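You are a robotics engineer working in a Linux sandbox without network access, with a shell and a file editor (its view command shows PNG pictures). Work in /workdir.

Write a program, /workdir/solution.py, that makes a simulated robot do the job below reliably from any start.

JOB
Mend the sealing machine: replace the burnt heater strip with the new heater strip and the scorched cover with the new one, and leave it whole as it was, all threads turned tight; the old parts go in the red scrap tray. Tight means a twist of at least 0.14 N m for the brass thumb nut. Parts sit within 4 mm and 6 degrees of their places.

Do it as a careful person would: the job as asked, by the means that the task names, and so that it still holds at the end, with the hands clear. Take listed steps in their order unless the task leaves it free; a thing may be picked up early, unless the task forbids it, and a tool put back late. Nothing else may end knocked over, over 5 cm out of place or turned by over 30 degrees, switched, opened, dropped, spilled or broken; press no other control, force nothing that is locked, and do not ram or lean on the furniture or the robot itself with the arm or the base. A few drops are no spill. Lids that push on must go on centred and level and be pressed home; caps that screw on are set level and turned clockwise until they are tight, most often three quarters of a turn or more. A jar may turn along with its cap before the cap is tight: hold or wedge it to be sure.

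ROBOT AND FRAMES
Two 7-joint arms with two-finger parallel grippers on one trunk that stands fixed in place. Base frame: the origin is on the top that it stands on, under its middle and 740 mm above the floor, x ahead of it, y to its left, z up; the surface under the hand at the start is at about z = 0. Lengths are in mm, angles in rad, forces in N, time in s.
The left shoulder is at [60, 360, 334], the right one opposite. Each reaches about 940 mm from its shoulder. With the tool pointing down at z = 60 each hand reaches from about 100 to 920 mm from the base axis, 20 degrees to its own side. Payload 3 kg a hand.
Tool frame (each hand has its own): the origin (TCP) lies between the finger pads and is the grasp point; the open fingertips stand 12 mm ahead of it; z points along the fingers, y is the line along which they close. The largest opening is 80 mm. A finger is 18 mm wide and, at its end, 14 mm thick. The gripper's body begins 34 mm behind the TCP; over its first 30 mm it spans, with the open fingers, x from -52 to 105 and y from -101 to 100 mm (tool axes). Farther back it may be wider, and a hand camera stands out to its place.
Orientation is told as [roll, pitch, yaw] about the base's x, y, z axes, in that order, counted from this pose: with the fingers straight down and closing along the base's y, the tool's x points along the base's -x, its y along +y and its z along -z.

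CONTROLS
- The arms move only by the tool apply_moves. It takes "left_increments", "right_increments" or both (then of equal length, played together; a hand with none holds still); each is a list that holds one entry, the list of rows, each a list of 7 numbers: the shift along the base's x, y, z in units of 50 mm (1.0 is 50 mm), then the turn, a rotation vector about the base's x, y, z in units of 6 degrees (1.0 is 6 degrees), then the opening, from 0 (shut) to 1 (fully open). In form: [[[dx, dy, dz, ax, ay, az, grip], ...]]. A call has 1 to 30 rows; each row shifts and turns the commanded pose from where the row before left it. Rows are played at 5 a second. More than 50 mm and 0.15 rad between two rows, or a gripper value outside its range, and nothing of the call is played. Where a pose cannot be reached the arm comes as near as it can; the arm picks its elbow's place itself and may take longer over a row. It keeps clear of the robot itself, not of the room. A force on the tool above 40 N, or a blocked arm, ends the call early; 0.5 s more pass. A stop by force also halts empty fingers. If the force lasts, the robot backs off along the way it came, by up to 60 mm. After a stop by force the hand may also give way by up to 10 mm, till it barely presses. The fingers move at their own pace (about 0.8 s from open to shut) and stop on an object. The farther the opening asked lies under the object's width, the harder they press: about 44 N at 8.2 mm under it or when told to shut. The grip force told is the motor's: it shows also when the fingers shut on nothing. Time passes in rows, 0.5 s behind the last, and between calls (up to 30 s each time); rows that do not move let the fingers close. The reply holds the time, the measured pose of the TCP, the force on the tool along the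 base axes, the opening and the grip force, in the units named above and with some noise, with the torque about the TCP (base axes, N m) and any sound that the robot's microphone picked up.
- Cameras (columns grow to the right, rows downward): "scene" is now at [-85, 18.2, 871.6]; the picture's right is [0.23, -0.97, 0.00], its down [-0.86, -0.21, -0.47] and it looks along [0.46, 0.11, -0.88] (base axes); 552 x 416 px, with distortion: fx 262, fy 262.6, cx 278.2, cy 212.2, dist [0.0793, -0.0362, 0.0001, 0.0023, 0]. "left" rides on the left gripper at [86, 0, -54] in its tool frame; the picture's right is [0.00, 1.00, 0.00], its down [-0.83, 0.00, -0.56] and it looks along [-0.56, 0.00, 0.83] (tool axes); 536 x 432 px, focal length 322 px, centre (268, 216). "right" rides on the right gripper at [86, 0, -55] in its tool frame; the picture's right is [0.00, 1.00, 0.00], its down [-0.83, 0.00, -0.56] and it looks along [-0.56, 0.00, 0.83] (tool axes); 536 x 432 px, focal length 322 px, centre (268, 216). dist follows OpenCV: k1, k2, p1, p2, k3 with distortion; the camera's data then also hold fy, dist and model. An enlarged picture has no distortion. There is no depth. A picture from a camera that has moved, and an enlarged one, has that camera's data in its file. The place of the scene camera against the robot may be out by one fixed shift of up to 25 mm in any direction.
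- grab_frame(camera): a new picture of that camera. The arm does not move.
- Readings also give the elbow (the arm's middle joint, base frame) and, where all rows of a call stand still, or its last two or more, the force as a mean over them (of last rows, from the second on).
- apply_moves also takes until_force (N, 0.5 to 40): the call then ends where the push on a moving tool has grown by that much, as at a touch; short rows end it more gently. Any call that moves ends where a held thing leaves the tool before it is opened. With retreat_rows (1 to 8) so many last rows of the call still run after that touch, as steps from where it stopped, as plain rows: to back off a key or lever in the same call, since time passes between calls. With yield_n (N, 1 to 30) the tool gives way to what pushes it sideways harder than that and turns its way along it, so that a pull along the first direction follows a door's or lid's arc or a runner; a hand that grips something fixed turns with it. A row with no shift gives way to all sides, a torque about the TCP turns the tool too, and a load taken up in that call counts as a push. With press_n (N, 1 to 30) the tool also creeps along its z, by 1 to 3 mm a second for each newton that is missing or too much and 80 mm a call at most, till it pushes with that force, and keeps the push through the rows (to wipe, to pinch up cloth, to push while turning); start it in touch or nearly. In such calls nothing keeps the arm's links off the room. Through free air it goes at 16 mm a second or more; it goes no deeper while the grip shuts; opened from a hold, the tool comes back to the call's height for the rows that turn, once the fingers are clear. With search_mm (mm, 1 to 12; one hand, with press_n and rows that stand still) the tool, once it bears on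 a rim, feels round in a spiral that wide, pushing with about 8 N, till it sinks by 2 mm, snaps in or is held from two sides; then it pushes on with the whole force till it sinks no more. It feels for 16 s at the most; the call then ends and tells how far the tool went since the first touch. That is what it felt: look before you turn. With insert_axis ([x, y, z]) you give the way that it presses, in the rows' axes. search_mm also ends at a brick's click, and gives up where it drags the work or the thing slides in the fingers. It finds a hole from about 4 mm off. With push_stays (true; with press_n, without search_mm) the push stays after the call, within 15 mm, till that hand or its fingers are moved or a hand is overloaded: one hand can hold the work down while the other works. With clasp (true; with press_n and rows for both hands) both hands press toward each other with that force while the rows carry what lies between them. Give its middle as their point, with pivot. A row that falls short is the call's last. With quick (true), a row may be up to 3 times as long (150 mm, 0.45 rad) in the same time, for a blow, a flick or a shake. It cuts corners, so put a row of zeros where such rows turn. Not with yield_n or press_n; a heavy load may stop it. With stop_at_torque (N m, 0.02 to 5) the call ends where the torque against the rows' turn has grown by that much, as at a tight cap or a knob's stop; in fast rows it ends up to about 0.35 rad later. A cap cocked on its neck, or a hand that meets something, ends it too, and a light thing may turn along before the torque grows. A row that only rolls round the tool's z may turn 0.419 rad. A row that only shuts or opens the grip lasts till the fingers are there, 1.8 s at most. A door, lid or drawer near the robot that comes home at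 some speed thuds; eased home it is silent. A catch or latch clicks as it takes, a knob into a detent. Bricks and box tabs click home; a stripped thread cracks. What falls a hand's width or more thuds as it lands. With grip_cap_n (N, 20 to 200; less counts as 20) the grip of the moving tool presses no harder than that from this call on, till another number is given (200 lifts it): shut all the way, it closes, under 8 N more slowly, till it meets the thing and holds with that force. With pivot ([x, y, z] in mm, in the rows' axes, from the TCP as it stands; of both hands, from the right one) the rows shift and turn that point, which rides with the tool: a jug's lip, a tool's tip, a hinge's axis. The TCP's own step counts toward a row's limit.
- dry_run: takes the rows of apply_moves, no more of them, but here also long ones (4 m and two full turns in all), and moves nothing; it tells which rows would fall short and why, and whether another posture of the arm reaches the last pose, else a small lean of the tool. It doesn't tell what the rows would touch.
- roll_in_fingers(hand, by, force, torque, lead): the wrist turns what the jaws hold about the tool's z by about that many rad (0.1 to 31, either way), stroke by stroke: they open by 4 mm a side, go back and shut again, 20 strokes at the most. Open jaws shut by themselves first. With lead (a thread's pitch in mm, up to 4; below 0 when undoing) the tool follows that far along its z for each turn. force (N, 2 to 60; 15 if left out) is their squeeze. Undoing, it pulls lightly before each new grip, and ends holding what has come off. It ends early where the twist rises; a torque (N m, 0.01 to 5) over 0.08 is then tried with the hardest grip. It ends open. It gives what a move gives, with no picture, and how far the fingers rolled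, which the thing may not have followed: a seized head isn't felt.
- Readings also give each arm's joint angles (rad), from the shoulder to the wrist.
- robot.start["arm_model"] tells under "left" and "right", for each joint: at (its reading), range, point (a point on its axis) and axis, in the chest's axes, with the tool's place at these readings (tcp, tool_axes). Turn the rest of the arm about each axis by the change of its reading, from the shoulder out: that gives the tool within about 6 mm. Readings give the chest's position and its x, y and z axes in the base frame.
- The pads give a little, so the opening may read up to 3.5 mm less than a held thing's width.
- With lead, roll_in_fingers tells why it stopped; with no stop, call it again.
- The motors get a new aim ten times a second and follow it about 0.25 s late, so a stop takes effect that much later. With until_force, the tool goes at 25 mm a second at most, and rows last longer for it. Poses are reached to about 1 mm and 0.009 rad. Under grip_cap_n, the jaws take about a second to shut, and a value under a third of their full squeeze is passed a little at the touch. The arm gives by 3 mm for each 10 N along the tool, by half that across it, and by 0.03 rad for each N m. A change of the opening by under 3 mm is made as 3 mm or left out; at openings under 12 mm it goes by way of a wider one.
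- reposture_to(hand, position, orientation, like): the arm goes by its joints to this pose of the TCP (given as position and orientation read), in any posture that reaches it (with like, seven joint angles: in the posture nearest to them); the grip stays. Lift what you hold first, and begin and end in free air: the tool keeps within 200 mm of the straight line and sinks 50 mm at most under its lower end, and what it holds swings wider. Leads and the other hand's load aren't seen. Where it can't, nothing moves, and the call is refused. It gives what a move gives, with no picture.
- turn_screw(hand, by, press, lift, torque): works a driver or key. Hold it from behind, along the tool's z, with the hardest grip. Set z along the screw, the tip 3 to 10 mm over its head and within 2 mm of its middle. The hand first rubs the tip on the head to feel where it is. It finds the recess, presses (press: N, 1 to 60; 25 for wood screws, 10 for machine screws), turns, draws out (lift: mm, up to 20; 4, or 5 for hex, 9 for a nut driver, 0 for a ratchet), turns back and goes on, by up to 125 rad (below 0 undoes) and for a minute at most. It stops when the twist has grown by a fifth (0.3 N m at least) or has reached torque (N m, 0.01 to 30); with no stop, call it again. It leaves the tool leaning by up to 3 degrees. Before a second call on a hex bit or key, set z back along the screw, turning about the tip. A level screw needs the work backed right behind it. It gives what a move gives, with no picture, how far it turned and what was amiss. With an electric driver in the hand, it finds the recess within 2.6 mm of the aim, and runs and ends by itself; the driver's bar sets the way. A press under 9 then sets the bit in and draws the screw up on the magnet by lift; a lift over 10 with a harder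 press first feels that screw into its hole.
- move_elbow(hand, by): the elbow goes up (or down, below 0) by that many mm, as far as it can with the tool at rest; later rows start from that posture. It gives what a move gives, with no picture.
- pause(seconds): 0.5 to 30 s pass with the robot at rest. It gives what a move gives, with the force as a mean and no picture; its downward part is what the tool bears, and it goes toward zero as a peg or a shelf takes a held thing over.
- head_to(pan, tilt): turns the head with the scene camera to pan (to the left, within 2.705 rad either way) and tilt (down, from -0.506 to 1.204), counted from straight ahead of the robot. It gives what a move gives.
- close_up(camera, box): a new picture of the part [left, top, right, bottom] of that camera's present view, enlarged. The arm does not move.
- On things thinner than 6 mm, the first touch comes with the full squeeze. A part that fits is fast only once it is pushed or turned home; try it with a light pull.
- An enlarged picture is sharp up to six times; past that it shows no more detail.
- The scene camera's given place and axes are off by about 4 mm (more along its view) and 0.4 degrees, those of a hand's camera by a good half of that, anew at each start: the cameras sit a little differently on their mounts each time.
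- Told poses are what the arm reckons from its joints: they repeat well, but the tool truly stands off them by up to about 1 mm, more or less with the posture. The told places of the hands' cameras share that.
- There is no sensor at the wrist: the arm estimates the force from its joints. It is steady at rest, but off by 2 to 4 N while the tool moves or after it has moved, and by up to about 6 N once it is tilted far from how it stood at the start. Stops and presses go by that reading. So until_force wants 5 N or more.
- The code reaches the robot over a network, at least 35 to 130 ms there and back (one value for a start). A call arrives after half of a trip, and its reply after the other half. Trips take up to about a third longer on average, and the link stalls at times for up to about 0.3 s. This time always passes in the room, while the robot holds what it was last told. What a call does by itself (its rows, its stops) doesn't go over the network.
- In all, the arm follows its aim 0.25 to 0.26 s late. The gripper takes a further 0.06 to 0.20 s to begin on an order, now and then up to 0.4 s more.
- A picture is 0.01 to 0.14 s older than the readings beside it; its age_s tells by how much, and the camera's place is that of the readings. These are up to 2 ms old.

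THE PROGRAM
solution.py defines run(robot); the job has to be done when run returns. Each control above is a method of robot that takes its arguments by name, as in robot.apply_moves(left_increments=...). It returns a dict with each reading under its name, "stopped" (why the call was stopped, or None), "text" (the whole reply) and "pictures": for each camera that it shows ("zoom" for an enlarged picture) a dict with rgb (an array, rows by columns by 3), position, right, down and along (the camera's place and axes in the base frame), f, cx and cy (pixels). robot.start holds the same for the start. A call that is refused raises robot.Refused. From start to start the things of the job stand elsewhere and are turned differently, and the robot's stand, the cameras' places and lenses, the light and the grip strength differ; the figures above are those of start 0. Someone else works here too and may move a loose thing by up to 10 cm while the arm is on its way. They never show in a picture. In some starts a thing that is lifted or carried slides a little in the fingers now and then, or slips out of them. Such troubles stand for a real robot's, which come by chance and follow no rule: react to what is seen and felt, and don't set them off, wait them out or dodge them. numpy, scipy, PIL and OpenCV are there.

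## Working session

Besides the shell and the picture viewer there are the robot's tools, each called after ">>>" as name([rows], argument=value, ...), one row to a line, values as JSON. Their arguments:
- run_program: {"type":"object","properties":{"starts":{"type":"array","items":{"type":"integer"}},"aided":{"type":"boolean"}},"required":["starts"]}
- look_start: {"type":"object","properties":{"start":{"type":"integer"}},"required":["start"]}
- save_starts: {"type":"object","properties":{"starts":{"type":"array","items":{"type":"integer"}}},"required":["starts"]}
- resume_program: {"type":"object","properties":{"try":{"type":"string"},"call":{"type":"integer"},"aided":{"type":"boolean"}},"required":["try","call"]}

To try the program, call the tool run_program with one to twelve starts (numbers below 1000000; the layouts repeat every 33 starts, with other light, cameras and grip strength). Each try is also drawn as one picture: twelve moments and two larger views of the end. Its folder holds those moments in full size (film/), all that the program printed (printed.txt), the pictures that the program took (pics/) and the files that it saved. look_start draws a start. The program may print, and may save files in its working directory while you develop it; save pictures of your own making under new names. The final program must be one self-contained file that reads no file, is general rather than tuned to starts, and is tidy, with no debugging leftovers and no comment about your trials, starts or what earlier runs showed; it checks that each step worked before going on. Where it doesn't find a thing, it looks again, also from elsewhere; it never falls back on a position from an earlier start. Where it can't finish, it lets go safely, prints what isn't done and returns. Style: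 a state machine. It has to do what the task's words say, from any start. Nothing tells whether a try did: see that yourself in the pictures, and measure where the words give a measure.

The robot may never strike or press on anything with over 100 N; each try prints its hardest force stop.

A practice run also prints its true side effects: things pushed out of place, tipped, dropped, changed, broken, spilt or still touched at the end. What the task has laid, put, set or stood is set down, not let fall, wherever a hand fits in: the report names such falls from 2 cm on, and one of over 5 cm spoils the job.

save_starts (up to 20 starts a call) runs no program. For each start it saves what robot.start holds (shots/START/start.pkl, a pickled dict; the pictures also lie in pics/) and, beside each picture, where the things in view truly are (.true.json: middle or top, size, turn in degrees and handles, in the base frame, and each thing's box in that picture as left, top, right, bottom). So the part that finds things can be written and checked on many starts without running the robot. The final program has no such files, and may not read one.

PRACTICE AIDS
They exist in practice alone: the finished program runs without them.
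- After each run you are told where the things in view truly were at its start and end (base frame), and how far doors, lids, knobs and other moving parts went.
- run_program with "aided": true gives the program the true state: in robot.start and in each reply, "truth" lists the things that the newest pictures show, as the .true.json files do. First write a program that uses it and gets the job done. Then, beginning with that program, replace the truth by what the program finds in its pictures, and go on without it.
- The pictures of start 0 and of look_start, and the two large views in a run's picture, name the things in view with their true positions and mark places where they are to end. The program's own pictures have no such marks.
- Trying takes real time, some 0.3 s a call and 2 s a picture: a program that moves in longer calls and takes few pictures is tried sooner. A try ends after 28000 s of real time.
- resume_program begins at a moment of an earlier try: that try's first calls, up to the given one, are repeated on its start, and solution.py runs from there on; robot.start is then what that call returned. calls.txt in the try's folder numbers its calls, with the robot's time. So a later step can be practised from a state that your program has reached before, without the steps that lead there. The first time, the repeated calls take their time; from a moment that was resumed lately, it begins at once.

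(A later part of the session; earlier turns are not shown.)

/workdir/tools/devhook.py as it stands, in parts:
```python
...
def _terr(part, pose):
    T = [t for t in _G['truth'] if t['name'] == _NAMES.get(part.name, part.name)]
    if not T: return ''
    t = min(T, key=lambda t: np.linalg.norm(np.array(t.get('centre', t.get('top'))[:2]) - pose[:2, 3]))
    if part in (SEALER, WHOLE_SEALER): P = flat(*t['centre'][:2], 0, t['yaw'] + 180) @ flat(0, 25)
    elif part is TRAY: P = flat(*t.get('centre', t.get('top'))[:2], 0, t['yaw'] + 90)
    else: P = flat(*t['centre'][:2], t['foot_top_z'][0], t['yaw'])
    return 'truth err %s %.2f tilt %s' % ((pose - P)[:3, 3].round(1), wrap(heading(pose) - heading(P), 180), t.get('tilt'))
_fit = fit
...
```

```bash
cd /workdir/tools; sed -n '/STATE old_strip_out/,/STATE find_spares/p' ../runs/027_start18/log.txt | sed 's/truth err/TE/; s/ sp \[[^]]*\]//; s/ q \[[^]]*\]//; s/  */ /g' | awk '!/fit/ || /s0\.[89]|s1\./' | cut -c1-170 | tail -24; echo; sed -n '/STATE right_nut_tight/,/STATE new_cover/p' ../runs/027_start5/log.txt | grep -v "fit\|dry\|pause" | sed 's/ q \[[^]]*\]//; s/ F \[[^]]*\]//; s/  */ /g' | awk '/n2 /{printf "%s/%s ", $(NF-2), $NF; next} /n1[0-9] |n2[0-9] /{next} {print}' | cut -c1-400 | head -40
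```

```text
 fit burnt strip pic [30] d (-1.6 0.0 -1.5 | -0.0 0.1 -0.01) s0.83 n66 TE [1.2 0.3 6.1] -0.02 tilt 2
 fit burnt strip pic [30] d (-0.8 -0.0 -1.4 | 0.0 -2.5 -0.02) s0.83 n66 TE [1.5 0.3 4.2] -0.05 tilt 2
 fit burnt strip pic [30] d (-0.0 -0.0 -0.9 | 0.0 -5.4 -0.03) s0.85 n67 TE [1.6 0.3 2.6] -0.08 tilt 2
 fit burnt strip pic [30] d (-0.1 -0.0 -0.5 | 0.0 -8.1 -0.04) s0.85 n68 TE [0.8 0.2 1.1] -0.11 tilt 2
 fit burnt strip pic [30] d (-0.0 -0.0 -0.7 | -0.0 0.9 -0.02) s0.83 n66 TE [2.8 0.5 4.9] -0.04 tilt 2
 fit burnt strip pic [30] d (0.2 -0.0 -0.3 | 0.0 -2.0 -0.03) s0.83 n66 TE [2.5 0.4 3.3] -0.07 tilt 2
 fit burnt strip pic [30] d (-0.1 -0.1 0.3 | 0.0 -4.9 -0.04) s0.85 n68 TE [1.7 0.3 1.8] -0.09 tilt 2
 fit burnt strip pic [30] d (-0.1 -0.1 0.2 | 0.0 -7.2 -0.05) s0.84 n67 TE [ 0.9 0.2 -0.2] -0.12 tilt 2
 fit burnt strip pic [30] d (5.6 0.0 0.5 | 0.0 6.2 0.00) s0.80 n62 TE [8.8 1.4 8.1] 0.03 tilt 2
 fit burnt strip pic [30] d (-0.0 -0.1 1.4 | 0.0 -1.2 -0.04) s0.85 n67 TE [2.5 0.4 1.9] -0.08 tilt 2
 fit burnt strip pic [30] d (-0.1 -0.1 1.6 | 0.0 -3.8 -0.05) s0.85 n68 TE [1.9 0.3 0.1] -0.10 tilt 2
 fit burnt strip pic [30] d (-0.1 -0.1 1.0 | 0.0 -5.9 -0.06) s0.82 n65 TE [ 1.1 0.1 -2.4] -0.14 tilt 2
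 fit burnt strip pic [30] d (-0.1 -0.1 2.7 | -0.0 -0.3 -0.05) s0.83 n66 TE [2.5 0.4 0.2] -0.09 tilt 2
 fit burnt strip pic [30] d (-0.5 -0.1 2.0 | 0.0 -2.4 -0.06) s0.81 n64 TE [ 1.5 0.2 -2.4] -0.12 tilt 2
 fit burnt strip pic [30] d (-0.0 -0.1 1.7 | 0.0 -0.8 0.00) s0.80 n64 TE [ 2. 0.3 -5.8] -0.08 tilt 2
 #169 346.5 R apply n4 [224.3, -216.8, 27.8] [ 8.1 23. -0.4] F [-0.5, 0.6, -0.2] Tz -0.03 w 13.3 
 #170 349.7 R apply n16 [224.0, -217.1, 20.9] [ 8.1 23. -0.4] F [-1.4, 0.3, 1.3] Tz 0.12 w 13.3 {'until_force': 6.0} stopped in row 13 (right hand): the force on the tool
 < lower_onto right -> 0.31 [0.0s]
 #171 350.8 R apply n2 [224.0, -217.0, 21.0] [ 8.1 23. -0.4] F [-1.4, 0.6, 1.2] Tz 0.15 w 28.1 
 #172 351.9 R apply n3 [231.8, -216.3, 39.0] [ 8.1 23. -0.4] F [-2.1, -0.3, -0.8] Tz -0.04 w 28.1 
 #173 353.1 R apply n3 [256.8, -212.4, 99.4] [ 8. 22.9 -0.5] F [-1.4, -0.8, -0.4] Tz -0.21 w 28.1 
 fit burnt strip pic [31] d (-1.7 3.0 -0.3 | -0.0 -0.0 -0.33) s0.92 n78 TE [ 0.6 -1.1 -0.3] -0.29 tilt 0
 < spot right burnt strip -> 4.22 [0.0s]
== STATE find_spares call 174 t 353.1

== STATE right_nut_tight call 383 t 775.7
 < route right -> [195. -5. 112.] [196. -4. 112.] [196. -4. 113.] [196. -4. 113.] [0.1s]
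 #385 777.7 R apply n6 [195.5, -5.1, 113.9] [67. -0.3 0. ] Tz -0.09 w 31.4 
 < over_stud right nut -> [-23.1 156.9] [0.1s]
 #390 780.2 R apply n7 [195.7, -4.5, 113.7] [27.1 -0.4 -0.1] Tz 0.01 w 31.4 
 < locate_stud right nut -> (195.3 -5.0 67.0 | 0.0 0.0 86.77) [0.3s]
 #396 786.6 R apply n9 [195.1, -5.5, 103.4] [67. -0.3 0. ] Tz 0.1 w 31.4 
 #397 788.1 R apply n4 [195.0, -4.6, 103.1] [67. -0.3 0. ] Tz 0.05 w 31.4 
 #398 789.5 R apply n4 [195.3, -5.3, 103.6] [67. 0.4 0. ] Tz 0.06 w 31.4 
0.1/28.6  < twist -> 0.16 [0.0s]
0.04/20.7 -0.06/20.2 -0.14/19.9 0.23/19.9 0.18/19.9 0.43/19.9  < twist -> 0.27 [0.0s]
0.24/20.2 0.24/20.7 0.29/21.0 0.17/21.0 0.16/21.0 0.15/21.0 0.13/21.0 0.09/20.7 -0.16/20.2 -0.05/19.9 0.28/19.9 0.37/19.9  < twist -> 0.25 [0.0s]
0.24/20.2 0.29/20.7 0.36/21.0  < twist -> 0.12 [0.0s]
0.07/28.8  #435 831.6 R apply n7 [195.4, -4.8, 81.3] [67. 0.2 -0.3] Tz -0.03 w 28.8 
 < bears_twist -> False [0.1s]
 #436 833.0 R apply n4 [195.6, -4.4, 81.5] [157.4 -0.6 0.5] Tz -0.11 w 28.8 
 #438 839.7 R apply n4 [195.4, -5.2, 81.7] [66.3 -0. -0.1] Tz -0.01 w 28.6 
0.03/28.6  < twist -> 0.08 [0.0s]
0.06/21.0 -0.06/21.0 -0.03/20.7 -0.12/20.2 -0.14/19.9 0.17/19.6 0.36/19.9  < twist -> 0.12 [0.0s]
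0.38/20.2  < twist -> 0.17 [0.0s]
0.11/20.7 0.22/21.0 0.12/21.0 0.08/21.0 -0.05/21.0 0.19/21.0 0.0/20.7 -0.12/20.2 -0.07/19.9 0.15/19.9 0.32/19.9  < twist -> 0.14 [0.0s]
0.37/20.2  < twist -> 0.18 [0.0s]
0.19/20.7 -0.04/28.6  #477 882.4 R apply n7 [195.5, -5.0, 81.1] [67. -0.1 -0.1] Tz -0.05 w 28.6 
 < bears_twist -> False [0.1s]
 #478 883.8 R apply n4 [195.6, -4.5, 81.3] [157.5 -0.5 0.5] Tz -0.08 w 28.6 
 #480 890.3 R apply n4 [195.5, -5.4, 81.4] [66.5 0. 0. ] Tz 0.04 w 28.6 
0.05/28.6  < twist -> 0.05 [0.0s]
0.13/21.3 0.13/21.3 0.22/21.0  < twist -> 0.02 [0.0s]
0.08/20.7 -0.19/20.4 -0.18/20.2 0.21/19.9  < twist -> 0.07 [0.0s]
0.32/20.2  < twist -> 0.16 [0.0s]
0.43/20.2  < twist -> 0.17 [0.0s]
0.34/20.7  < twist -> 0.16 [0.0s]
0.17/21.0 0.22/21.0  < twist -> 0.09 [0.0s]
0.2/21.0  < twist -> -0.02 [0.0s]
0.1/21.0 -0.02/21.0 -0.09/20.7 -0.09/20.2 -0.11/19.9 0.3/19.9  < twist -> 0.24 [0.0s]
0.26/19.9 0.25/20.4 -0.07/29.4  #531 946.5 R apply n7 [195.3, -5.2, 81.2] [66.8 0.2 -0.2] Tz 0.01 w 29.4 
 < bears_twist -> False [0.1s]
 #532 947.9 R apply n4 [195.5, -4.6, 81.7] [157.5 -0.4 0.4] Tz -0.04 w 29.4 
 #534 954.4 R apply n4 [195.4, -5.6, 81.7] [66.4 0. 0. ] Tz 0.07 w 29.4 
-0.07/29.4  < twist -> -0.02 [0.0s]
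```

```bash
cd /workdir/tools; sed -n '/STATE new_strip_on/,/STATE left_nut_on/p' ../runs/027_start13/log.txt | sed 's/truth err/TE/; s/ sp \[[^]]*\]//; s/ q \[[^]]*\]//; s/  */ /g' | sed -n '/close_on/,$p' | awk '/fit/{k=$2 $3 $4 $5; if(k==last) next; last=k} {print}' | grep -v "route\| n4 " | cut -c1-150 | head -40; grep -h "fit - pic \[-1\]" ../runs/027*/log.txt | sed 's/.* s\([01]\.[0-9]*\) .*/\1/' | sort | head -5 | tr '\n' ' '
```

```text
 < close_on left new strip -> True [0.0s]
 #195 398.7 L apply n17 [232.6, 473.1, 50.0] [-16.7 29.8 0. ] F [2.6, -2.6, -2.1] Tz -0.26 w 13.2 {'until_force': 12.0} 
 #196 399.7 L apply n2 [232.3, 472.8, 59.9] [-16.7 29.8 0. ] F [2.0, -2.3, -2.6] Tz -0.19 w 13.2 
 #198 408.3 L apply n28 [242.3, 175.1, 107.9] [-94.5 29.6 -0.2] F [2.0, -3.4, -0.8] Tz 0.13 w 13.0 
 fit new strip pic [37] d (-0.4 -0.1 0.1 | -0.0 1.4 -0.06) s0.96 n78 TE [ 0.5 0.1 11.1] -0.44 tilt 3
 fit sealer pic [37] d (-0.8 -0.4 -0.4 | 0.0 0.0 0.31) s0.88 n74 TE [ 0.5 -0.7 -0.4] -0.01 tilt 0
 < spot left sealer -> 1.71 [0.5s]
 #206 423.9 L apply n30 [268.4, 171.1, 72.6] [-93.8 28.1 0.1] F [3.9, -0.3, 0.8] Tz 0.19 w 13.0 {'until_force': 6.0} stopped in row 30 (left hand): th
 fit new strip pic [38] d (0.5 -0.1 0.2 | 0.0 -0.2 -0.08) s0.87 n75 TE [ 0.8 -0.6 3.8] 0.00 tilt 1
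 < lower_onto left -> 3.82 [0.1s]
 #208 426.7 L apply n10 [268.3, 170.9, 106.5] [-93.9 28.6 -0.1] F [1.9, -0.9, -1.3] Tz 0.03 w 13.0 
 #210 428.7 L apply n6 [242.6, 173.5, 107.9] [-94. 28.6 -0.1] F [4.4, -1.8, 1.1] Tz 0.1 w 13.0 
 fit new strip pic [39] d (-0.5 0.0 -0.2 | 0.0 -0.5 -0.01) s0.97 n77 TE [0. 0.3 4.6] -0.07 tilt 1
 fit sealer pic [39] d (0.2 0.2 -0.2 | -0.0 0.0 -0.02) s0.88 n75 TE [ 0.3 -0.5 -0.2] -0.03 tilt 0
 < spot left sealer -> 0.34 [0.5s]
 #213 437.5 L apply n30 [267.8, 171.1, 73.5] [-93.8 29. 0. ] F [2.8, -1.3, -1.0] Tz 0.14 w 13.0 {'until_force': 6.0} stopped in row 30 (left hand): th
 fit new strip pic [40] d (0.5 -0.0 0.3 | -0.0 -0.0 0.02) s0.94 n78 TE [ 0.2 -0.5 4.3] 0.07 tilt 1
 < lower_onto left -> 4.3 [0.0s]
 #215 440.2 L apply n10 [267.4, 171.4, 107.4] [-93.9 29.5 -0.2] F [2.1, -3.2, -3.8] Tz -0.08 w 13.0 
 #217 442.2 L apply n6 [243.0, 173.5, 107.5] [-93.9 29.5 -0.2] F [2.7, -2.4, -1.1] Tz 0.01 w 13.0 
 fit new strip pic [41] d (-0.5 0.0 0.1 | -0.0 -0.7 0.01) s0.96 n77 TE [0.5 0.5 6. ] 0.07 tilt 1
 fit sealer pic [41] d (-0.2 -0.1 -0.5 | 0.0 0.0 0.03) s0.89 n76 TE [ 0.3 -0.7 -0.5] -0.00 tilt 0
 < spot left sealer -> 0.27 [0.5s]
 #220 450.9 L apply n30 [267.9, 171.3, 72.9] [-94. 29.4 -0.3] F [1.7, -0.2, 3.1] Tz 0.01 w 13.0 {'until_force': 6.0} 
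 #221 452.5 L apply n10 [268.0, 171.1, 71.5] [-94.1 29.4 -0.4] F [1.8, -1.6, 1.2] Tz 0.05 w 13.0 {'until_force': 6.0} stopped in row 5 (left hand): th
 fit new strip pic [42] d (0.7 -0.0 0.3 | -0.0 -0.1 0.02) s0.92 n76 TE [ 0.4 -0.7 2.4] 0.01 tilt 0
 < lower_onto left -> 2.44 [0.1s]
 #223 454.0 L apply n2 [267.9, 171.0, 71.4] [-93.9 30.1 0. ] F [1.5, -0.4, 1.2] Tz -0.01 w 28.0 
 #224 455.2 L apply n3 [267.2, 161.9, 88.8] [-93.9 30.1 0. ] F [1.2, -3.2, -0.8] Tz -0.12 w 28.0 
 #225 456.5 L apply n3 [265.0, 129.5, 145.8] [-93.9 30.1 0. ] F [1.5, -3.5, -0.8] Tz -0.05 w 28.0 
 fit new strip pic [43] d (0.6 0.6 0.7 | 0.0 0.0 -0.12) s0.97 n84 TE [ 0.9 -0.6 0.7] -0.12 tilt 0
 < spot left new strip -> 1.14 [0.0s]
 #228 461.4 L apply n20 [519.3, 440.1, 420.4] [-0.1 0.7 0.2] F [2.9, -2.8, -0.2] Tz -0.04 w 80.0 
 #229 463.4 L repos n0 [520.1, 440.1, 420.2] [ 0.2 -0.1 0.3] F [0.9, -2.4, 0.5] Tz 0.16 w 80.0 
== STATE left_nut_on call 229 t 463.4
0.95 0.95 0.96 0.96 0.96 
```

```bash
cd /workdir; wc -l src/*.py; cat src/a_geometry.py
```

```text
  137 src/a_geometry.py
  120 src/b_things.py
  233 src/c_vision.py
  173 src/d_hand.py
  145 src/e_room.py
  204 src/f_skills.py
  344 src/g_job.py
 1356 total
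"""Mend the bar sealer: exchange its heater strip and its cover, and put the old ones in the scrap tray.

Lengths are in mm. A pose is a 4 x 4 matrix. Every part has its origin in the middle of its underside and its x along
its length. The sealer's origin is on the table under the middle of the jaw, and its hinge lies toward its -y.
"""
import itertools
import re
from collections import Counter, namedtuple

import cv2
import numpy as np
from scipy.fft import fft2, ifft2, next_fast_len
from scipy.ndimage import gaussian_filter1d, maximum_filter, maximum_filter1d
from scipy.spatial import ConvexHull
from scipy.spatial.transform import Rotation

# ------------------------------------------------------------------------------------------------------------ poses

FINGERS_DOWN = np.diag([-1.0, 1.0, -1.0])
inv = np.linalg.inv


def rigid(turn=np.eye(3), place=(0, 0, 0)):
    pose = np.eye(4)
    pose[:3, :3], pose[:3, 3] = turn, place
    return pose


def flat(x=0.0, y=0.0, z=0.0, yaw=0.0):
    """A level pose, turned by yaw degrees."""
    return rigid(Rotation.from_euler("z", yaw, degrees=True).as_matrix(), (x, y, z))


def nudge(step):
    """The pose for a shift (three lengths) and a turn (a rotation vector in degrees)."""
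    return rigid(Rotation.from_rotvec(step[3:], degrees=True).as_matrix(), step[:3])


def tool_at(x=0.0, y=0.0, z=0.0, yaw=0.0, lean=0.0):
    """A tool pose with the fingers down; a lean tips them toward the camera's side, so it looks more steeply down."""
    return rigid(Rotation.from_euler("ZY", [yaw, lean], degrees=True).as_matrix() @ FINGERS_DOWN, (x, y, z))


def moved(pose, points):
    return np.asarray(points, float) @ pose[:3, :3].T + pose[:3, 3]


def raised(pose, by):
    return flat(z=by) @ pose


def backed(pose, by):
    """A tool pose drawn back along its own axis."""
    return pose @ flat(z=-by)


def pitched(degrees):
    return nudge([0, 0, 0, 0, degrees, 0])


def level(pose, height):
    return flat(*pose[:2, 3], height, heading(pose))


def heading(pose):
    return np.degrees(np.arctan2(pose[1, 0], pose[0, 0]))


def wrap(angle, period=360):
    return (angle + period / 2) % period - period / 2


def turn_between(start, end):
    return Rotation.from_matrix(end[:3, :3] @ start[:3, :3].T).as_rotvec()


def distance(one, other):
    """How far apart two poses are, seen from above."""
    return np.linalg.norm(one[:2, 3] - other[:2, 3])


def unit(vectors):
    return vectors / np.maximum(np.linalg.norm(vectors, axis=-1, keepdims=True), 1e-9)


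# ----------------------------------------------------------------------------------------------------------- shapes

Edge = namedtuple("Edge", "start end face other_face radius")


class Solid:
    """A convex piece of a thing. It hides what lies behind it, and its edges are looked for in the pictures."""

    def __init__(self, corners, edges=(), opaque=True):
        self.corners, self.edges = np.array(corners, float), list(edges)
        self.planes = np.unique(ConvexHull(self.corners).equations.round(6), axis=0) if opaque else None

    def placed(self, pose):
        edges = [Edge(*moved(pose, edge[:2]), *moved(rigid(pose[:3, :3]), edge[2:4]), edge.radius)
                 for edge in self.edges]
        return Solid(moved(pose, self.corners), edges, self.planes is not None)


def prism(outline, low, high, radius=0.0, edges="all"):
    """An upright prism on an anticlockwise outline. With no height it is a mark on a surface."""
    outline, up = np.array(outline, float), np.array([0.0, 0.0, 1.0])
    foot, top = (np.c_[outline, np.full(len(outline), z)] for z in (low, high))
    sides = unit(np.cross(np.roll(top, -1, 0) - top, up))
    found = []
    for i in range(len(outline) if edges else 0):
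        j = (i + 1) % len(outline)
        found.append(Edge(top[i], top[j], up, sides[i], radius))
        if edges == "all" and high > low:
            found += [Edge(foot[i], foot[j], -up, sides[i], radius), Edge(foot[j], top[j], sides[i], sides[j], radius)]
    return Solid(np.r_[foot, top], found, high > low)


def box(x, y, z, **style):
    (x0, x1), (y0, y1) = sorted(x), sorted(y)
    return prism([(x0, y0), (x1, y0), (x1, y1), (x0, y1)], *z, **style)


def drum(x, y, across, z, **style):
    angles = np.linspace(0, 2 * np.pi, 16, endpoint=False)
    return prism(np.c_[np.cos(angles), np.sin(angles)] * across / 1.987 + (x, y), *z, **style)


def block(x, y, z):
    return Solid(list(itertools.product(x, y, z)))


def both(half):
    return -half, half


def corners_of(solids):
    return np.concatenate([solid.corners for solid in solids])
```

```bash
cd /workdir; cat src/b_things.py
```

```text
# ----------------------------------------------------------------------------------------------------------- things

SIDES = (-1, 1)
STUD_AT, STUD_TOP, DECK, TRAY_FLOOR, RESTS = 128.0, 81.5, 52.0, 6.0, 18.0
THREAD_PITCH, THREAD_LENGTH = 0.8, 5.0

# Where the fingers take a part: along it toward the camera, above its underside, the tool's lean, the opening
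# before, the opening that is read once they hold it, and how high the sides are that they hold.
Hold = namedtuple("Hold", "along height lean opening width side")
# solids give the edges; face is the half length, half width and height of a patch with the thing's own colour, and
# tint is that colour against the table's, as log(red / green) and log(blue / green).
Shape = namedtuple("Shape", "solids face tint grain hold")


class Part:
    def __init__(self, name, shape, seat=None):
        self.name, self.seat = name, seat
        self.assume(shape)

    def assume(self, shape):
        """Take on a shape. A nut has two, since it may stand or lie on its side."""
        self.shape, self.round = shape, shape is STANDING_NUT
        self.solids, self.face, self.tint, self.grain, self.hold = shape
        corners = corners_of(self.solids)
        self.bulk = block(*zip(corners.min(0), corners.max(0)))
        self.length = np.ptp(corners[:, 0])


def rounded_outline(half_length, half_width, corner):
    return [(sx * (half_length - corner) + corner * np.cos(a), sy * (half_width - corner) + corner * np.sin(a))
            for k, (sx, sy) in enumerate([(1, 1), (-1, 1), (-1, -1), (1, -1)])
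            for a in np.linspace(k, k + 1, 4) * np.pi / 2]


def strip_shape(lean):
    solids = [box(both(136), both(7), (0, 5)), box(both(123), both(2.5), (5, 5))]
    solids += [drum(s * STUD_AT, 0, 6.6, (5, 5)) for s in SIDES]
    return Shape(solids, (120, 7, 5), None, 1.4, Hold(lean + 5, 7.5, lean, 28, 13.0, 5))


def cover_shape(tint, lean):
    solids = [box(both(86), both(10.5), (2, 18)), box(both(86), both(21), (0, 2))]
    return Shape(solids, (86, 10.5, 18), tint, 1.8, Hold(12, 18.5, lean, 38, 20.3, 18))


def frame_shape():
    solids = [box(both(102), (s * 12.4, s * 23), (0, 8), radius=0.6) for s in SIDES]
    solids += [box((s * 90, s * 102), both(23), (18, 24), radius=0.6, edges="top") for s in SIDES]
    solids += [box((s * 90, s * 102), (t * 12.4, t * 23), (8, 18), edges=None) for s in SIDES for t in SIDES]
    return Shape(solids, None, None, 1.5, Hold(15, 13.5, 0, 64, 45.4, 8))


def sealer_shape(parts=()):
    solids = [box(both(150), (-85, 35), (1.8, DECK), radius=4.1), box(both(88), both(6.1), (DECK, 62))]
    for s in SIDES:
        solids += [box((s * 88, s * 141), both(10.5), (DECK, 62), radius=1), drum(s * STUD_AT, 0, 5, (62, 80)),
                   box((s * 56.3, s * 64), (-63.4, -82.5), (DECK, 88), radius=2)]
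        solids += [box((s * 103.5, s * 108), (t * 13.6, t * 23), (DECK, 62), radius=1.3) for t in SIDES]
    solids += [solid.placed(part.seat) for part in parts for solid in part.solids]
    return Shape(solids, None, (-0.22, 0.25), 2.6, None)


BRASS = (0.25, -0.84)
STANDING_NUT = Shape([drum(0, 0, 21.7, (0, 14)), drum(0, 0, 5.2, (14, 14))], (8, 8, 14), BRASS, 1.2,
                     Hold(0, 14, 0, 31, 20.2, 14))
LYING_NUT = Shape([STANDING_NUT.solids[0].placed(flat(-7, 0, 10) @ pitched(90))], (6, 6, 21), BRASS, 1.2,
                  Hold(0, 14, 0, 34, 20.2, 15))

SEALER = Part("sealer", sealer_shape())
TRAY = Part("scrap tray", Shape([prism(rounded_outline(154.5, 74.5, 16), 0, 22, edges="top")], (150, 70, 22),
                                (0.94, -0.12), 2.6, None))
FRAME = Part("clip frame", frame_shape(), flat(z=54))
OLD_COVER = Part("scorched cover", cover_shape((0.24, -0.19), 22), flat(z=DECK))
NEW_COVER = Part("new cover", cover_shape((0.24, -0.37), 30), flat(z=DECK))
OLD_STRIP = Part("burnt strip", strip_shape(22), flat(z=62))
NEW_STRIP = Part("new strip", strip_shape(30), flat(z=62))
RIGHT_NUT = Part("right nut", STANDING_NUT, flat(-STUD_AT, 0, 67))
LEFT_NUT = Part("left nut", STANDING_NUT, flat(STUD_AT, 0, 67))
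NUTS, STRIPS = (RIGHT_NUT, LEFT_NUT), (OLD_STRIP, NEW_STRIP)
AS_FOUND = (FRAME, OLD_COVER, OLD_STRIP, *NUTS)
WHOLE_SEALER = Part("whole sealer", sealer_shape(AS_FOUND))
NUT_RESTS = {RIGHT_NUT: flat(-130, -56, DECK, -90), LEFT_NUT: flat(-84, -40, DECK, -90)}
STUD = [drum(0, 0, 5, (0, 13))]
TRAY_WALLS = [block(both(154.5), (s * 70, s * 74.5), (0, 22)) for s in SIDES]
TRAY_WALLS += [block((s * 150, s * 154.5), both(74.5), (0, 22)) for s in SIDES]

# The sealer's raised arm, and the room that the leaflet on its stand may take up behind it.
SEALER_ARM = [Solid([(s * x, -73 - run + side, 82 + run + side) for x in (43.5, 55) for run in (0, 62)
                     for side in both(5.5)]) for s in SIDES]
SEALER_ARM += [block(both(56), (-77, -69), (78, 86)), block(both(82), (-152, -111), (124, 162))]
LEAFLET_ROOM = Solid([(x, y, z) for x in (-255, 285) for y, z in ((-150, 0), (-235, 280), (-450, 280), (-450, 0))])
# The walls behind and beside the table, the head's pole and the arms' feet, in the base frame.
FIXTURES = [block((640, 900), both(900), (0, 1200)), block(both(900), (690, 900), (0, 1200))]
FIXTURES += [drum(0, 0, 100, (0, 900), edges=None), *(drum(60, s * 360, 170, (0, 440), edges=None) for s in SIDES)]

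# How far the table reaches to the right of the robot and of the sealer; the height of what lies on it, and that of
# all that may stand on it.
TABLE_RIGHT = (420.0, 530.0)
LOW_THINGS, ALL_THINGS = (block(both(1500), both(1500), (-100, top)) for top in (24, 280))

# The hand, in the tool's frame.
PAD_LINES = [((8.69, 9.48, 9.48), (9.09, 9.40, -4.93)), ((7.98, 8.06, -6.09), (-5.95, 8.05, -6.07)),
             ((-7.43, 0.99, -6.27), (-7.36, 7.28, -6.47)), ((8.00, 2.48, 9.98), (8.25, 12.92, 10.15)),
             ((9.02, 14.26, 8.38), (9.00, 14.33, -4.57)), ((9.39, 1.00, -6.00), (9.72, 7.99, -6.24))]
HAND_BODY = [block(both(21), both(101), (-100, -36)), block((-52, -21), both(18), (-84, -47)),
             block((21, 111), both(20), (-90, -52)), drum(0, 0, 120, (-270, -100), edges=None)]


def pad_lines(opening):
    """The lines on the finger pads by which a hand's camera finds its own place."""
    ends = [(np.array(line) + (0, opening / 2, 0)) * (1, s, 1) for line in PAD_LINES for s in SIDES]
    return [Solid([], [Edge(a, b, np.array([1.0, 0, 0]), np.zeros(3), 0.0) for a, b in ends], opaque=False)]


def fingers(opening):
    half = opening / 2
    tips = [block(both(9), (s * half, s * (half + 14.3)), (-6.3, 12)) for s in SIDES]
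    links = [Solid([(x, s * (half + y), z) for x in both(9.5)
                    for y, z in ((8, -6), (16, -5), (32, -22), (32, -36), (14, -36))]) for s in SIDES]
    return tips + links
```

```bash
cd /workdir; cat src/c_vision.py
```

```text
# ----------------------------------------------------------------------------------------------------------- vision

Fit = namedtuple("Fit", "pose support merit spread")
Marks = namedtuple("Marks", "points tangents")
LYING = (2.0, 2.0, 0, 0, 0, 1.5)


class View:
    """A picture with the pose of its camera, the solids that stand in its way, and the table's colour in it."""

    def __init__(self, picture, camera, screens=(), white=None):
        self.rgb = np.asarray(picture["rgb"], np.float32)
        self.f, self.middle = float(picture["f"]), np.array([picture["cx"], picture["cy"]], float) - 0.5
        self.camera, self.screens = camera, list(screens)
        self.size = np.array(self.rgb.shape[1::-1])
        self.tone = cv2.GaussianBlur(np.sqrt(self.rgb / np.percentile(self.rgb, 90) + 0.02), (0, 0), 0.6)
        logs = np.log(cv2.GaussianBlur(self.rgb, (0, 0), 1.0) + 4)
        hues = logs[..., ::2] - logs[..., 1:2]
        self.white = np.median(hues[:300], axis=(0, 1)) if white is None else white
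        self.hues = (hues - self.white).astype(np.float32)

    def likeness(self, tint):
        """From 0 to 1, how near each pixel's colour is to the tint."""
        return np.exp(-((self.hues - tint) ** 2).sum(2) / (2 * (0.05 + 0.15 * np.linalg.norm(tint)) ** 2), dtype="f")

    def pixels(self, points):
        local = moved(inv(self.camera), points)
        return self.middle + self.f * local[..., :2] / np.maximum(local[..., 2:], 1e-3)

    def inside(self, pixels, margin):
        return ((pixels > margin) & (pixels < self.size - 1 - margin)).all(-1)

    def open_to(self, points, things, margin):
        """Which points are hidden by none of the things, each a pair of solids and a pose, grown by the margin."""
        free = np.ones(len(points), bool)
        for solids, pose in things:
            eye, local = moved(inv(pose), self.camera[:3, 3]), moved(inv(pose), points)
            for planes in (solid.planes for solid in solids if solid.planes is not None):
                gap = planes[:, :3] @ eye + planes[:, 3] - margin
                rate = (eye - local) @ planes[:, :3].T
                reach = gap / np.where(np.abs(rate) < 1e-9, 1e-9, rate)
                enter, leave = np.where(rate > 0, reach, 0).max(1), np.where(rate > 0, 1, np.minimum(reach, 1)).min(1)
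                free &= enter >= leave
        return free


def sample(image, pixels):
    pixels = np.asarray(pixels, np.float32)
    return cv2.remap(image, pixels[..., 0], pixels[..., 1], cv2.INTER_LINEAR, borderMode=cv2.BORDER_REPLICATE)


def visible_marks(view, solids, pose, others=(), spacing=7.0):
    """Points on the edges that the view should show, in the thing's own frame; spacing is in pixels."""
    eye = moved(inv(pose), view.camera[:3, 3])
    rows = [np.zeros((0, 9))]
    for start, end, face, other_face, radius in (edge for solid in solids for edge in solid.edges):
        facing = int(face @ (eye - start) > 0) + int(other_face @ (eye - start) > 0)
        if facing == 0 or (facing == 2 and (radius > 0.9 or face @ other_face > 0.7)):
            continue
        middle, length, tangent = (start + end) / 2, np.linalg.norm(end - start), unit(end - start)
        extent = length * view.f / np.linalg.norm(eye - middle)
        count = int(np.clip(round(extent / spacing), extent > 1.2, 80))
        sharp = middle + np.outer((np.arange(count) + 0.5) / max(count, 1) - 0.5, tangent) * max(length - 2 * radius, 0)
        outward = face + other_face
        grazing = unit(np.cross(middle - eye, tangent) if facing == 1 else outward)
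        rounded = sharp + radius * (grazing * np.sign(grazing @ outward) - outward)
        rows.append(np.c_[sharp, rounded, np.tile(tangent, (count, 1))])
    sharp, points, tangents = np.split(np.concatenate(rows), 3, 1)
    world = moved(pose, sharp + 0.8 * unit(eye - sharp))
    keep = view.inside(view.pixels(world), 3) & (np.abs((unit(points - eye) * tangents).sum(1)) < 0.95)
    keep &= view.open_to(world, [(solids, pose), *others], -0.15) & view.open_to(world, view.screens, 1.2)
    return Marks(points[keep], tangents[keep])


def edge_profiles(view, pose, marks, reach):
    """For each mark: the edge strength across it, pixel by pixel, and how far each of six motions shifts it."""
    here = view.pixels(moved(pose, marks.points))
    along = unit(view.pixels(moved(pose, marks.points + 0.1 * marks.tangents)) - here)
    across = along[:, ::-1] * (1, -1)
    shifts = np.stack([((view.pixels(moved(pose @ nudge(0.01 * step), marks.points)) - here) * across).sum(1) / 0.01
                       for step in np.eye(6)], 1)
    line = here[:, None] + np.arange(-reach - 1, reach + 2)[:, None] * across[:, None]
    tone = sum(sample(view.tone, line + side * along[:, None]) for side in (-2, -1, 0, 1, 2)) / 5
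    return np.linalg.norm(tone[:, 2:] - tone[:, :-2], axis=2), shifts


def nearest_edges(strength, reach):
    """The offset and the strength of the best edge near the middle of each profile."""
    before, at, after = strength[:, :-2], strength[:, 1:-1], strength[:, 2:]
    offsets = np.arange(1 - reach, reach) + 0.5 * (after - before) / np.maximum(2 * at - before - after, 1e-6)
    peak = np.where((at >= before) & (at > after), at, 0)
    best = np.argmax(np.sqrt(peak) * np.exp(-0.5 * (np.clip(offsets, -9, 9) / 1.6) ** 2), 1)[:, None]
    return np.take_along_axis(offsets, best, 1)[:, 0], np.take_along_axis(peak, best, 1)[:, 0]


def sweep(views, marks, pose, spans):
    """The motion, within the spans, that lays the marks on the most edge."""
    reach = 45
    strength, shifts = map(np.concatenate, zip(*(edge_profiles(v, pose, m, reach) for v, m in zip(views, marks))))
    steps = np.ceil(spans * np.abs(shifts).max(0) / 1.8)
    while np.prod(2 * steps + 1) * len(shifts) > 6e6:
        steps[np.argmax(steps)] -= 1
    grid = np.array(list(itertools.product(*(np.linspace(-s, s, 2 * int(n) + 1) * (n > 0)
                                             for s, n in zip(spans, steps)))))
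    blur = np.median(np.linalg.norm(shifts * spans / np.maximum(steps, 1), axis=1)) / 3
    edge = strength / (strength + 0.06)
    edge = gaussian_filter1d(edge - gaussian_filter1d(edge, 4, axis=1), max(blur, 0.3), axis=1)
    columns = np.clip(np.rint(grid @ shifts.T).astype(int) + reach, 0, 2 * reach)
    weight = 1 / np.sqrt(((np.abs(unit(shifts[:, :3]) @ unit(shifts[:, :3]).T)) > 0.9).sum(1).clip(8))
    score = edge[np.arange(len(shifts)), columns] @ weight / weight.sum()
    return grid[np.argmax(score - 0.002 * ((grid / np.maximum(spans, 1e-9)) ** 2).sum(1))]


def fit(views, solids, pose, spans=LYING, others=(), loose=None):
    """Lay a thing's edges on those in the views.

    spans tells how far it may be off in each of the six motions of its own frame; loose may free further motions for
    the last, fine steps. The result holds the share of the marks that found an edge (support), the same with weak
    edges counting less (merit), and how well each motion is known.
    """
    spans = np.array(spans, float)
    doubt = np.maximum(spans, 1e-4) if loose is None else np.maximum(spans, loose).clip(1e-4)
    total, first = np.zeros(6), pose
    for round_ in range(5):
        if round_ < 2:
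            marks = [visible_marks(view, solids, pose, others) for view in views]
            views, marks = [v for v, m in zip(views, marks) if len(m.points)], [m for m in marks if len(m.points)]
            if sum(len(m.points) for m in marks) < 6:
                return Fit(first, 0.0, 0.0, np.full(6, np.inf))
        if round_ == 0:
            step = sweep(views, marks, pose, spans)
        else:
            strength, shifts = map(np.concatenate, zip(*(edge_profiles(v, pose, m, 4) for v, m in zip(views, marks))))
            offset, peak = nearest_edges(strength, 4)
            step, leeway = np.zeros(6), np.maximum(1.2, 0.35 * np.linalg.norm(shifts[:, :3], axis=1))
            for scale in np.outer((1.0, 0.7, 0.5), leeway):
                weight = peak ** 2 / (peak ** 2 + 0.04 ** 2) / (1 + ((offset - shifts @ step) / scale) ** 2) ** 2
                normal = shifts.T @ (shifts * weight[:, None]) + np.diag(1 / doubt ** 2)
                step = np.linalg.solve(normal, shifts.T @ (weight * offset) - total / doubt ** 2)
        pose, total = pose @ nudge(step), total + step
    peak *= np.abs(offset - shifts @ step) < np.maximum(leeway, np.minimum(2.2 * leeway - 1.2, 3))
    crosswise = np.abs(np.concatenate([m.tangents for m in marks])[:, 1]) > 0.7

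    def share(found, prior, count):
        """The few crosswise marks alone tell the place along a long thing, so they count for a third."""
        return sum(part * (found[group].sum() + prior * count) / (group.sum() + count)
                   for part, group in ((1 / 3, crosswise), (2 / 3, ~crosswise)))

    return Fit(pose, share(peak > 0.02, 0.6, 2), share(peak ** 2 / (peak ** 2 + 0.06 ** 2), 0.3, 8),
               np.sqrt(np.diag(inv(normal))))


def face_of(part):
    """Corners of the patch that has the part's colour."""
    if part.face is None:
        return part.solids[0].corners[4:]
    x, y, z = part.face
    return np.array([(-x, -y, z), (x, -y, z), (x, y, z), (-x, y, z)], float)


def colour_share(view, part, pose, others=()):
    """The share of the part's visible face that has its colour."""
    if part.tint is None:
        return 1.0
    a, b, _, d = face_of(part)
    steps = np.linspace(0.1, 0.9, 9)
    points = moved(pose, [a + i * (b - a) + j * (d - a) + (0, 0, 0.5) for i in steps for j in steps])
    pixels = view.pixels(points)
    pixels = pixels[view.inside(pixels, 1) & view.open_to(points, [*view.screens, *others, (part.solids, pose)], 0)]
    return (sample(view.likeness(part.tint), pixels[None]) > 0.2).mean() if len(pixels) > 3 else 1.0


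def stencil(count, grain, outlines):
    """Lines (pairs of ends) and filled polygons drawn on a square that wraps round its corner."""
    canvas = np.zeros((count, count), np.uint8)
    for outline in outlines:
        points = np.rint((outline / grain + count // 2) * 16).astype(np.int32)
        if len(points) == 2:
            cv2.line(canvas, *map(tuple, points.tolist()), 255, 1, cv2.LINE_AA, 4)
        else:
            cv2.fillConvexPoly(canvas, points, 255, cv2.LINE_AA, 4)
    return np.fft.ifftshift(canvas).astype(np.float32) / 255


def candidates(view, part, guess, reach, swing, most=6):
    """The likeliest level poses of a part within reach (mm) and swing (degrees) of the guess, and at its height."""
    grain = part.grain
    count = next_fast_len(int((2 * reach + 1.15 * part.length + 30) / grain))
    axis = (np.arange(count) - count // 2) * grain
    plan = np.stack(np.meshgrid(axis, axis), -1)
    blur = max(0.4 * grain * view.f / np.linalg.norm(view.camera[:3, 3] - guess[:3, 3]), 0.3)

    def from_above(image, height):
        points = np.dstack([plan + guess[:2, 3], np.full((count, count), guess[2, 3] + height)])
        pixels = view.pixels(points)
        free = view.open_to(points[::4, ::4].reshape(-1, 3), view.screens, 2).reshape(points[::4, ::4].shape[:2])
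        shown = view.inside(pixels, 2) & free.repeat(4, 0).repeat(4, 1)[:count, :count]
        return sample(cv2.GaussianBlur(image, (0, 0), blur), pixels), shown

    layers = {}
    for edge in (edge for solid in part.solids for edge in solid.edges if edge.face[2] > 0.9):
        if part.length < 30 or np.linalg.norm(edge.end - edge.start) > 15:
            direction = np.angle(complex(*(edge.end - edge.start)[:2])) % np.pi
            layers.setdefault(edge.start[2], {}).setdefault(round(direction, 2), []).append([edge.start, edge.end])
    fields = {}
    for height in layers:
        tone, shown = from_above(view.tone, height)
        slope = cv2.Sobel(tone, -1, 1, 0) / 8 + 1j * cv2.Sobel(tone, -1, 0, 1) / 8
        fields[height] = fft2(-(slope ** 2).sum(2) / ((np.abs(slope) ** 2).sum(2) + 0.025 ** 2) * shown)
    if part.tint is not None:
        like, shown = from_above(view.likeness(part.tint), face_of(part)[0, 2])
        colour = fft2(np.where(shown, like, 0.2))

    turns = 1 if swing == 0 else int(swing * np.radians(part.length) / grain / 1.5) | 1
    yaws = heading(guess) + np.linspace(-swing, swing, turns)
    scores = []
    for yaw in yaws:
        def drawn(outlines):
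            return stencil(count, grain, [moved(flat(yaw=yaw), outline)[:, :2] for outline in outlines])
        patterns = {height: sum(drawn(lines) * np.exp(2j * (direction + np.radians(yaw)), dtype=np.complex64)
                                for direction, lines in groups.items()) for height, groups in layers.items()}
        spectrum = sum(fields[height] * fft2(pattern).conj() for height, pattern in patterns.items())
        spectrum /= sum(np.abs(pattern).sum() for pattern in patterns.values())
        if part.tint is not None:
            face = face_of(part)
            inner = drawn([face])
            ring = drawn([face + 26 * np.sign(face)]) - drawn([face + 14 * np.sign(face)])
            spectrum += colour * fft2(inner / inner.sum() - 0.6 * ring / ring.sum()).conj()
        scores.append(ifft2(spectrum).real)
    best, yaw_index = np.max(scores, 0), np.argmax(scores, 0)
    peaks = np.argwhere((best == maximum_filter(best, 5)) & (np.linalg.norm(plan, axis=2) < reach))
    peaks = sorted(map(tuple, peaks), key=lambda peak: -best[peak])[:most]
    return [flat(*(plan[peak] + guess[:2, 3]), guess[2, 3], yaws[yaw_index[peak]]) for peak in peaks]
```

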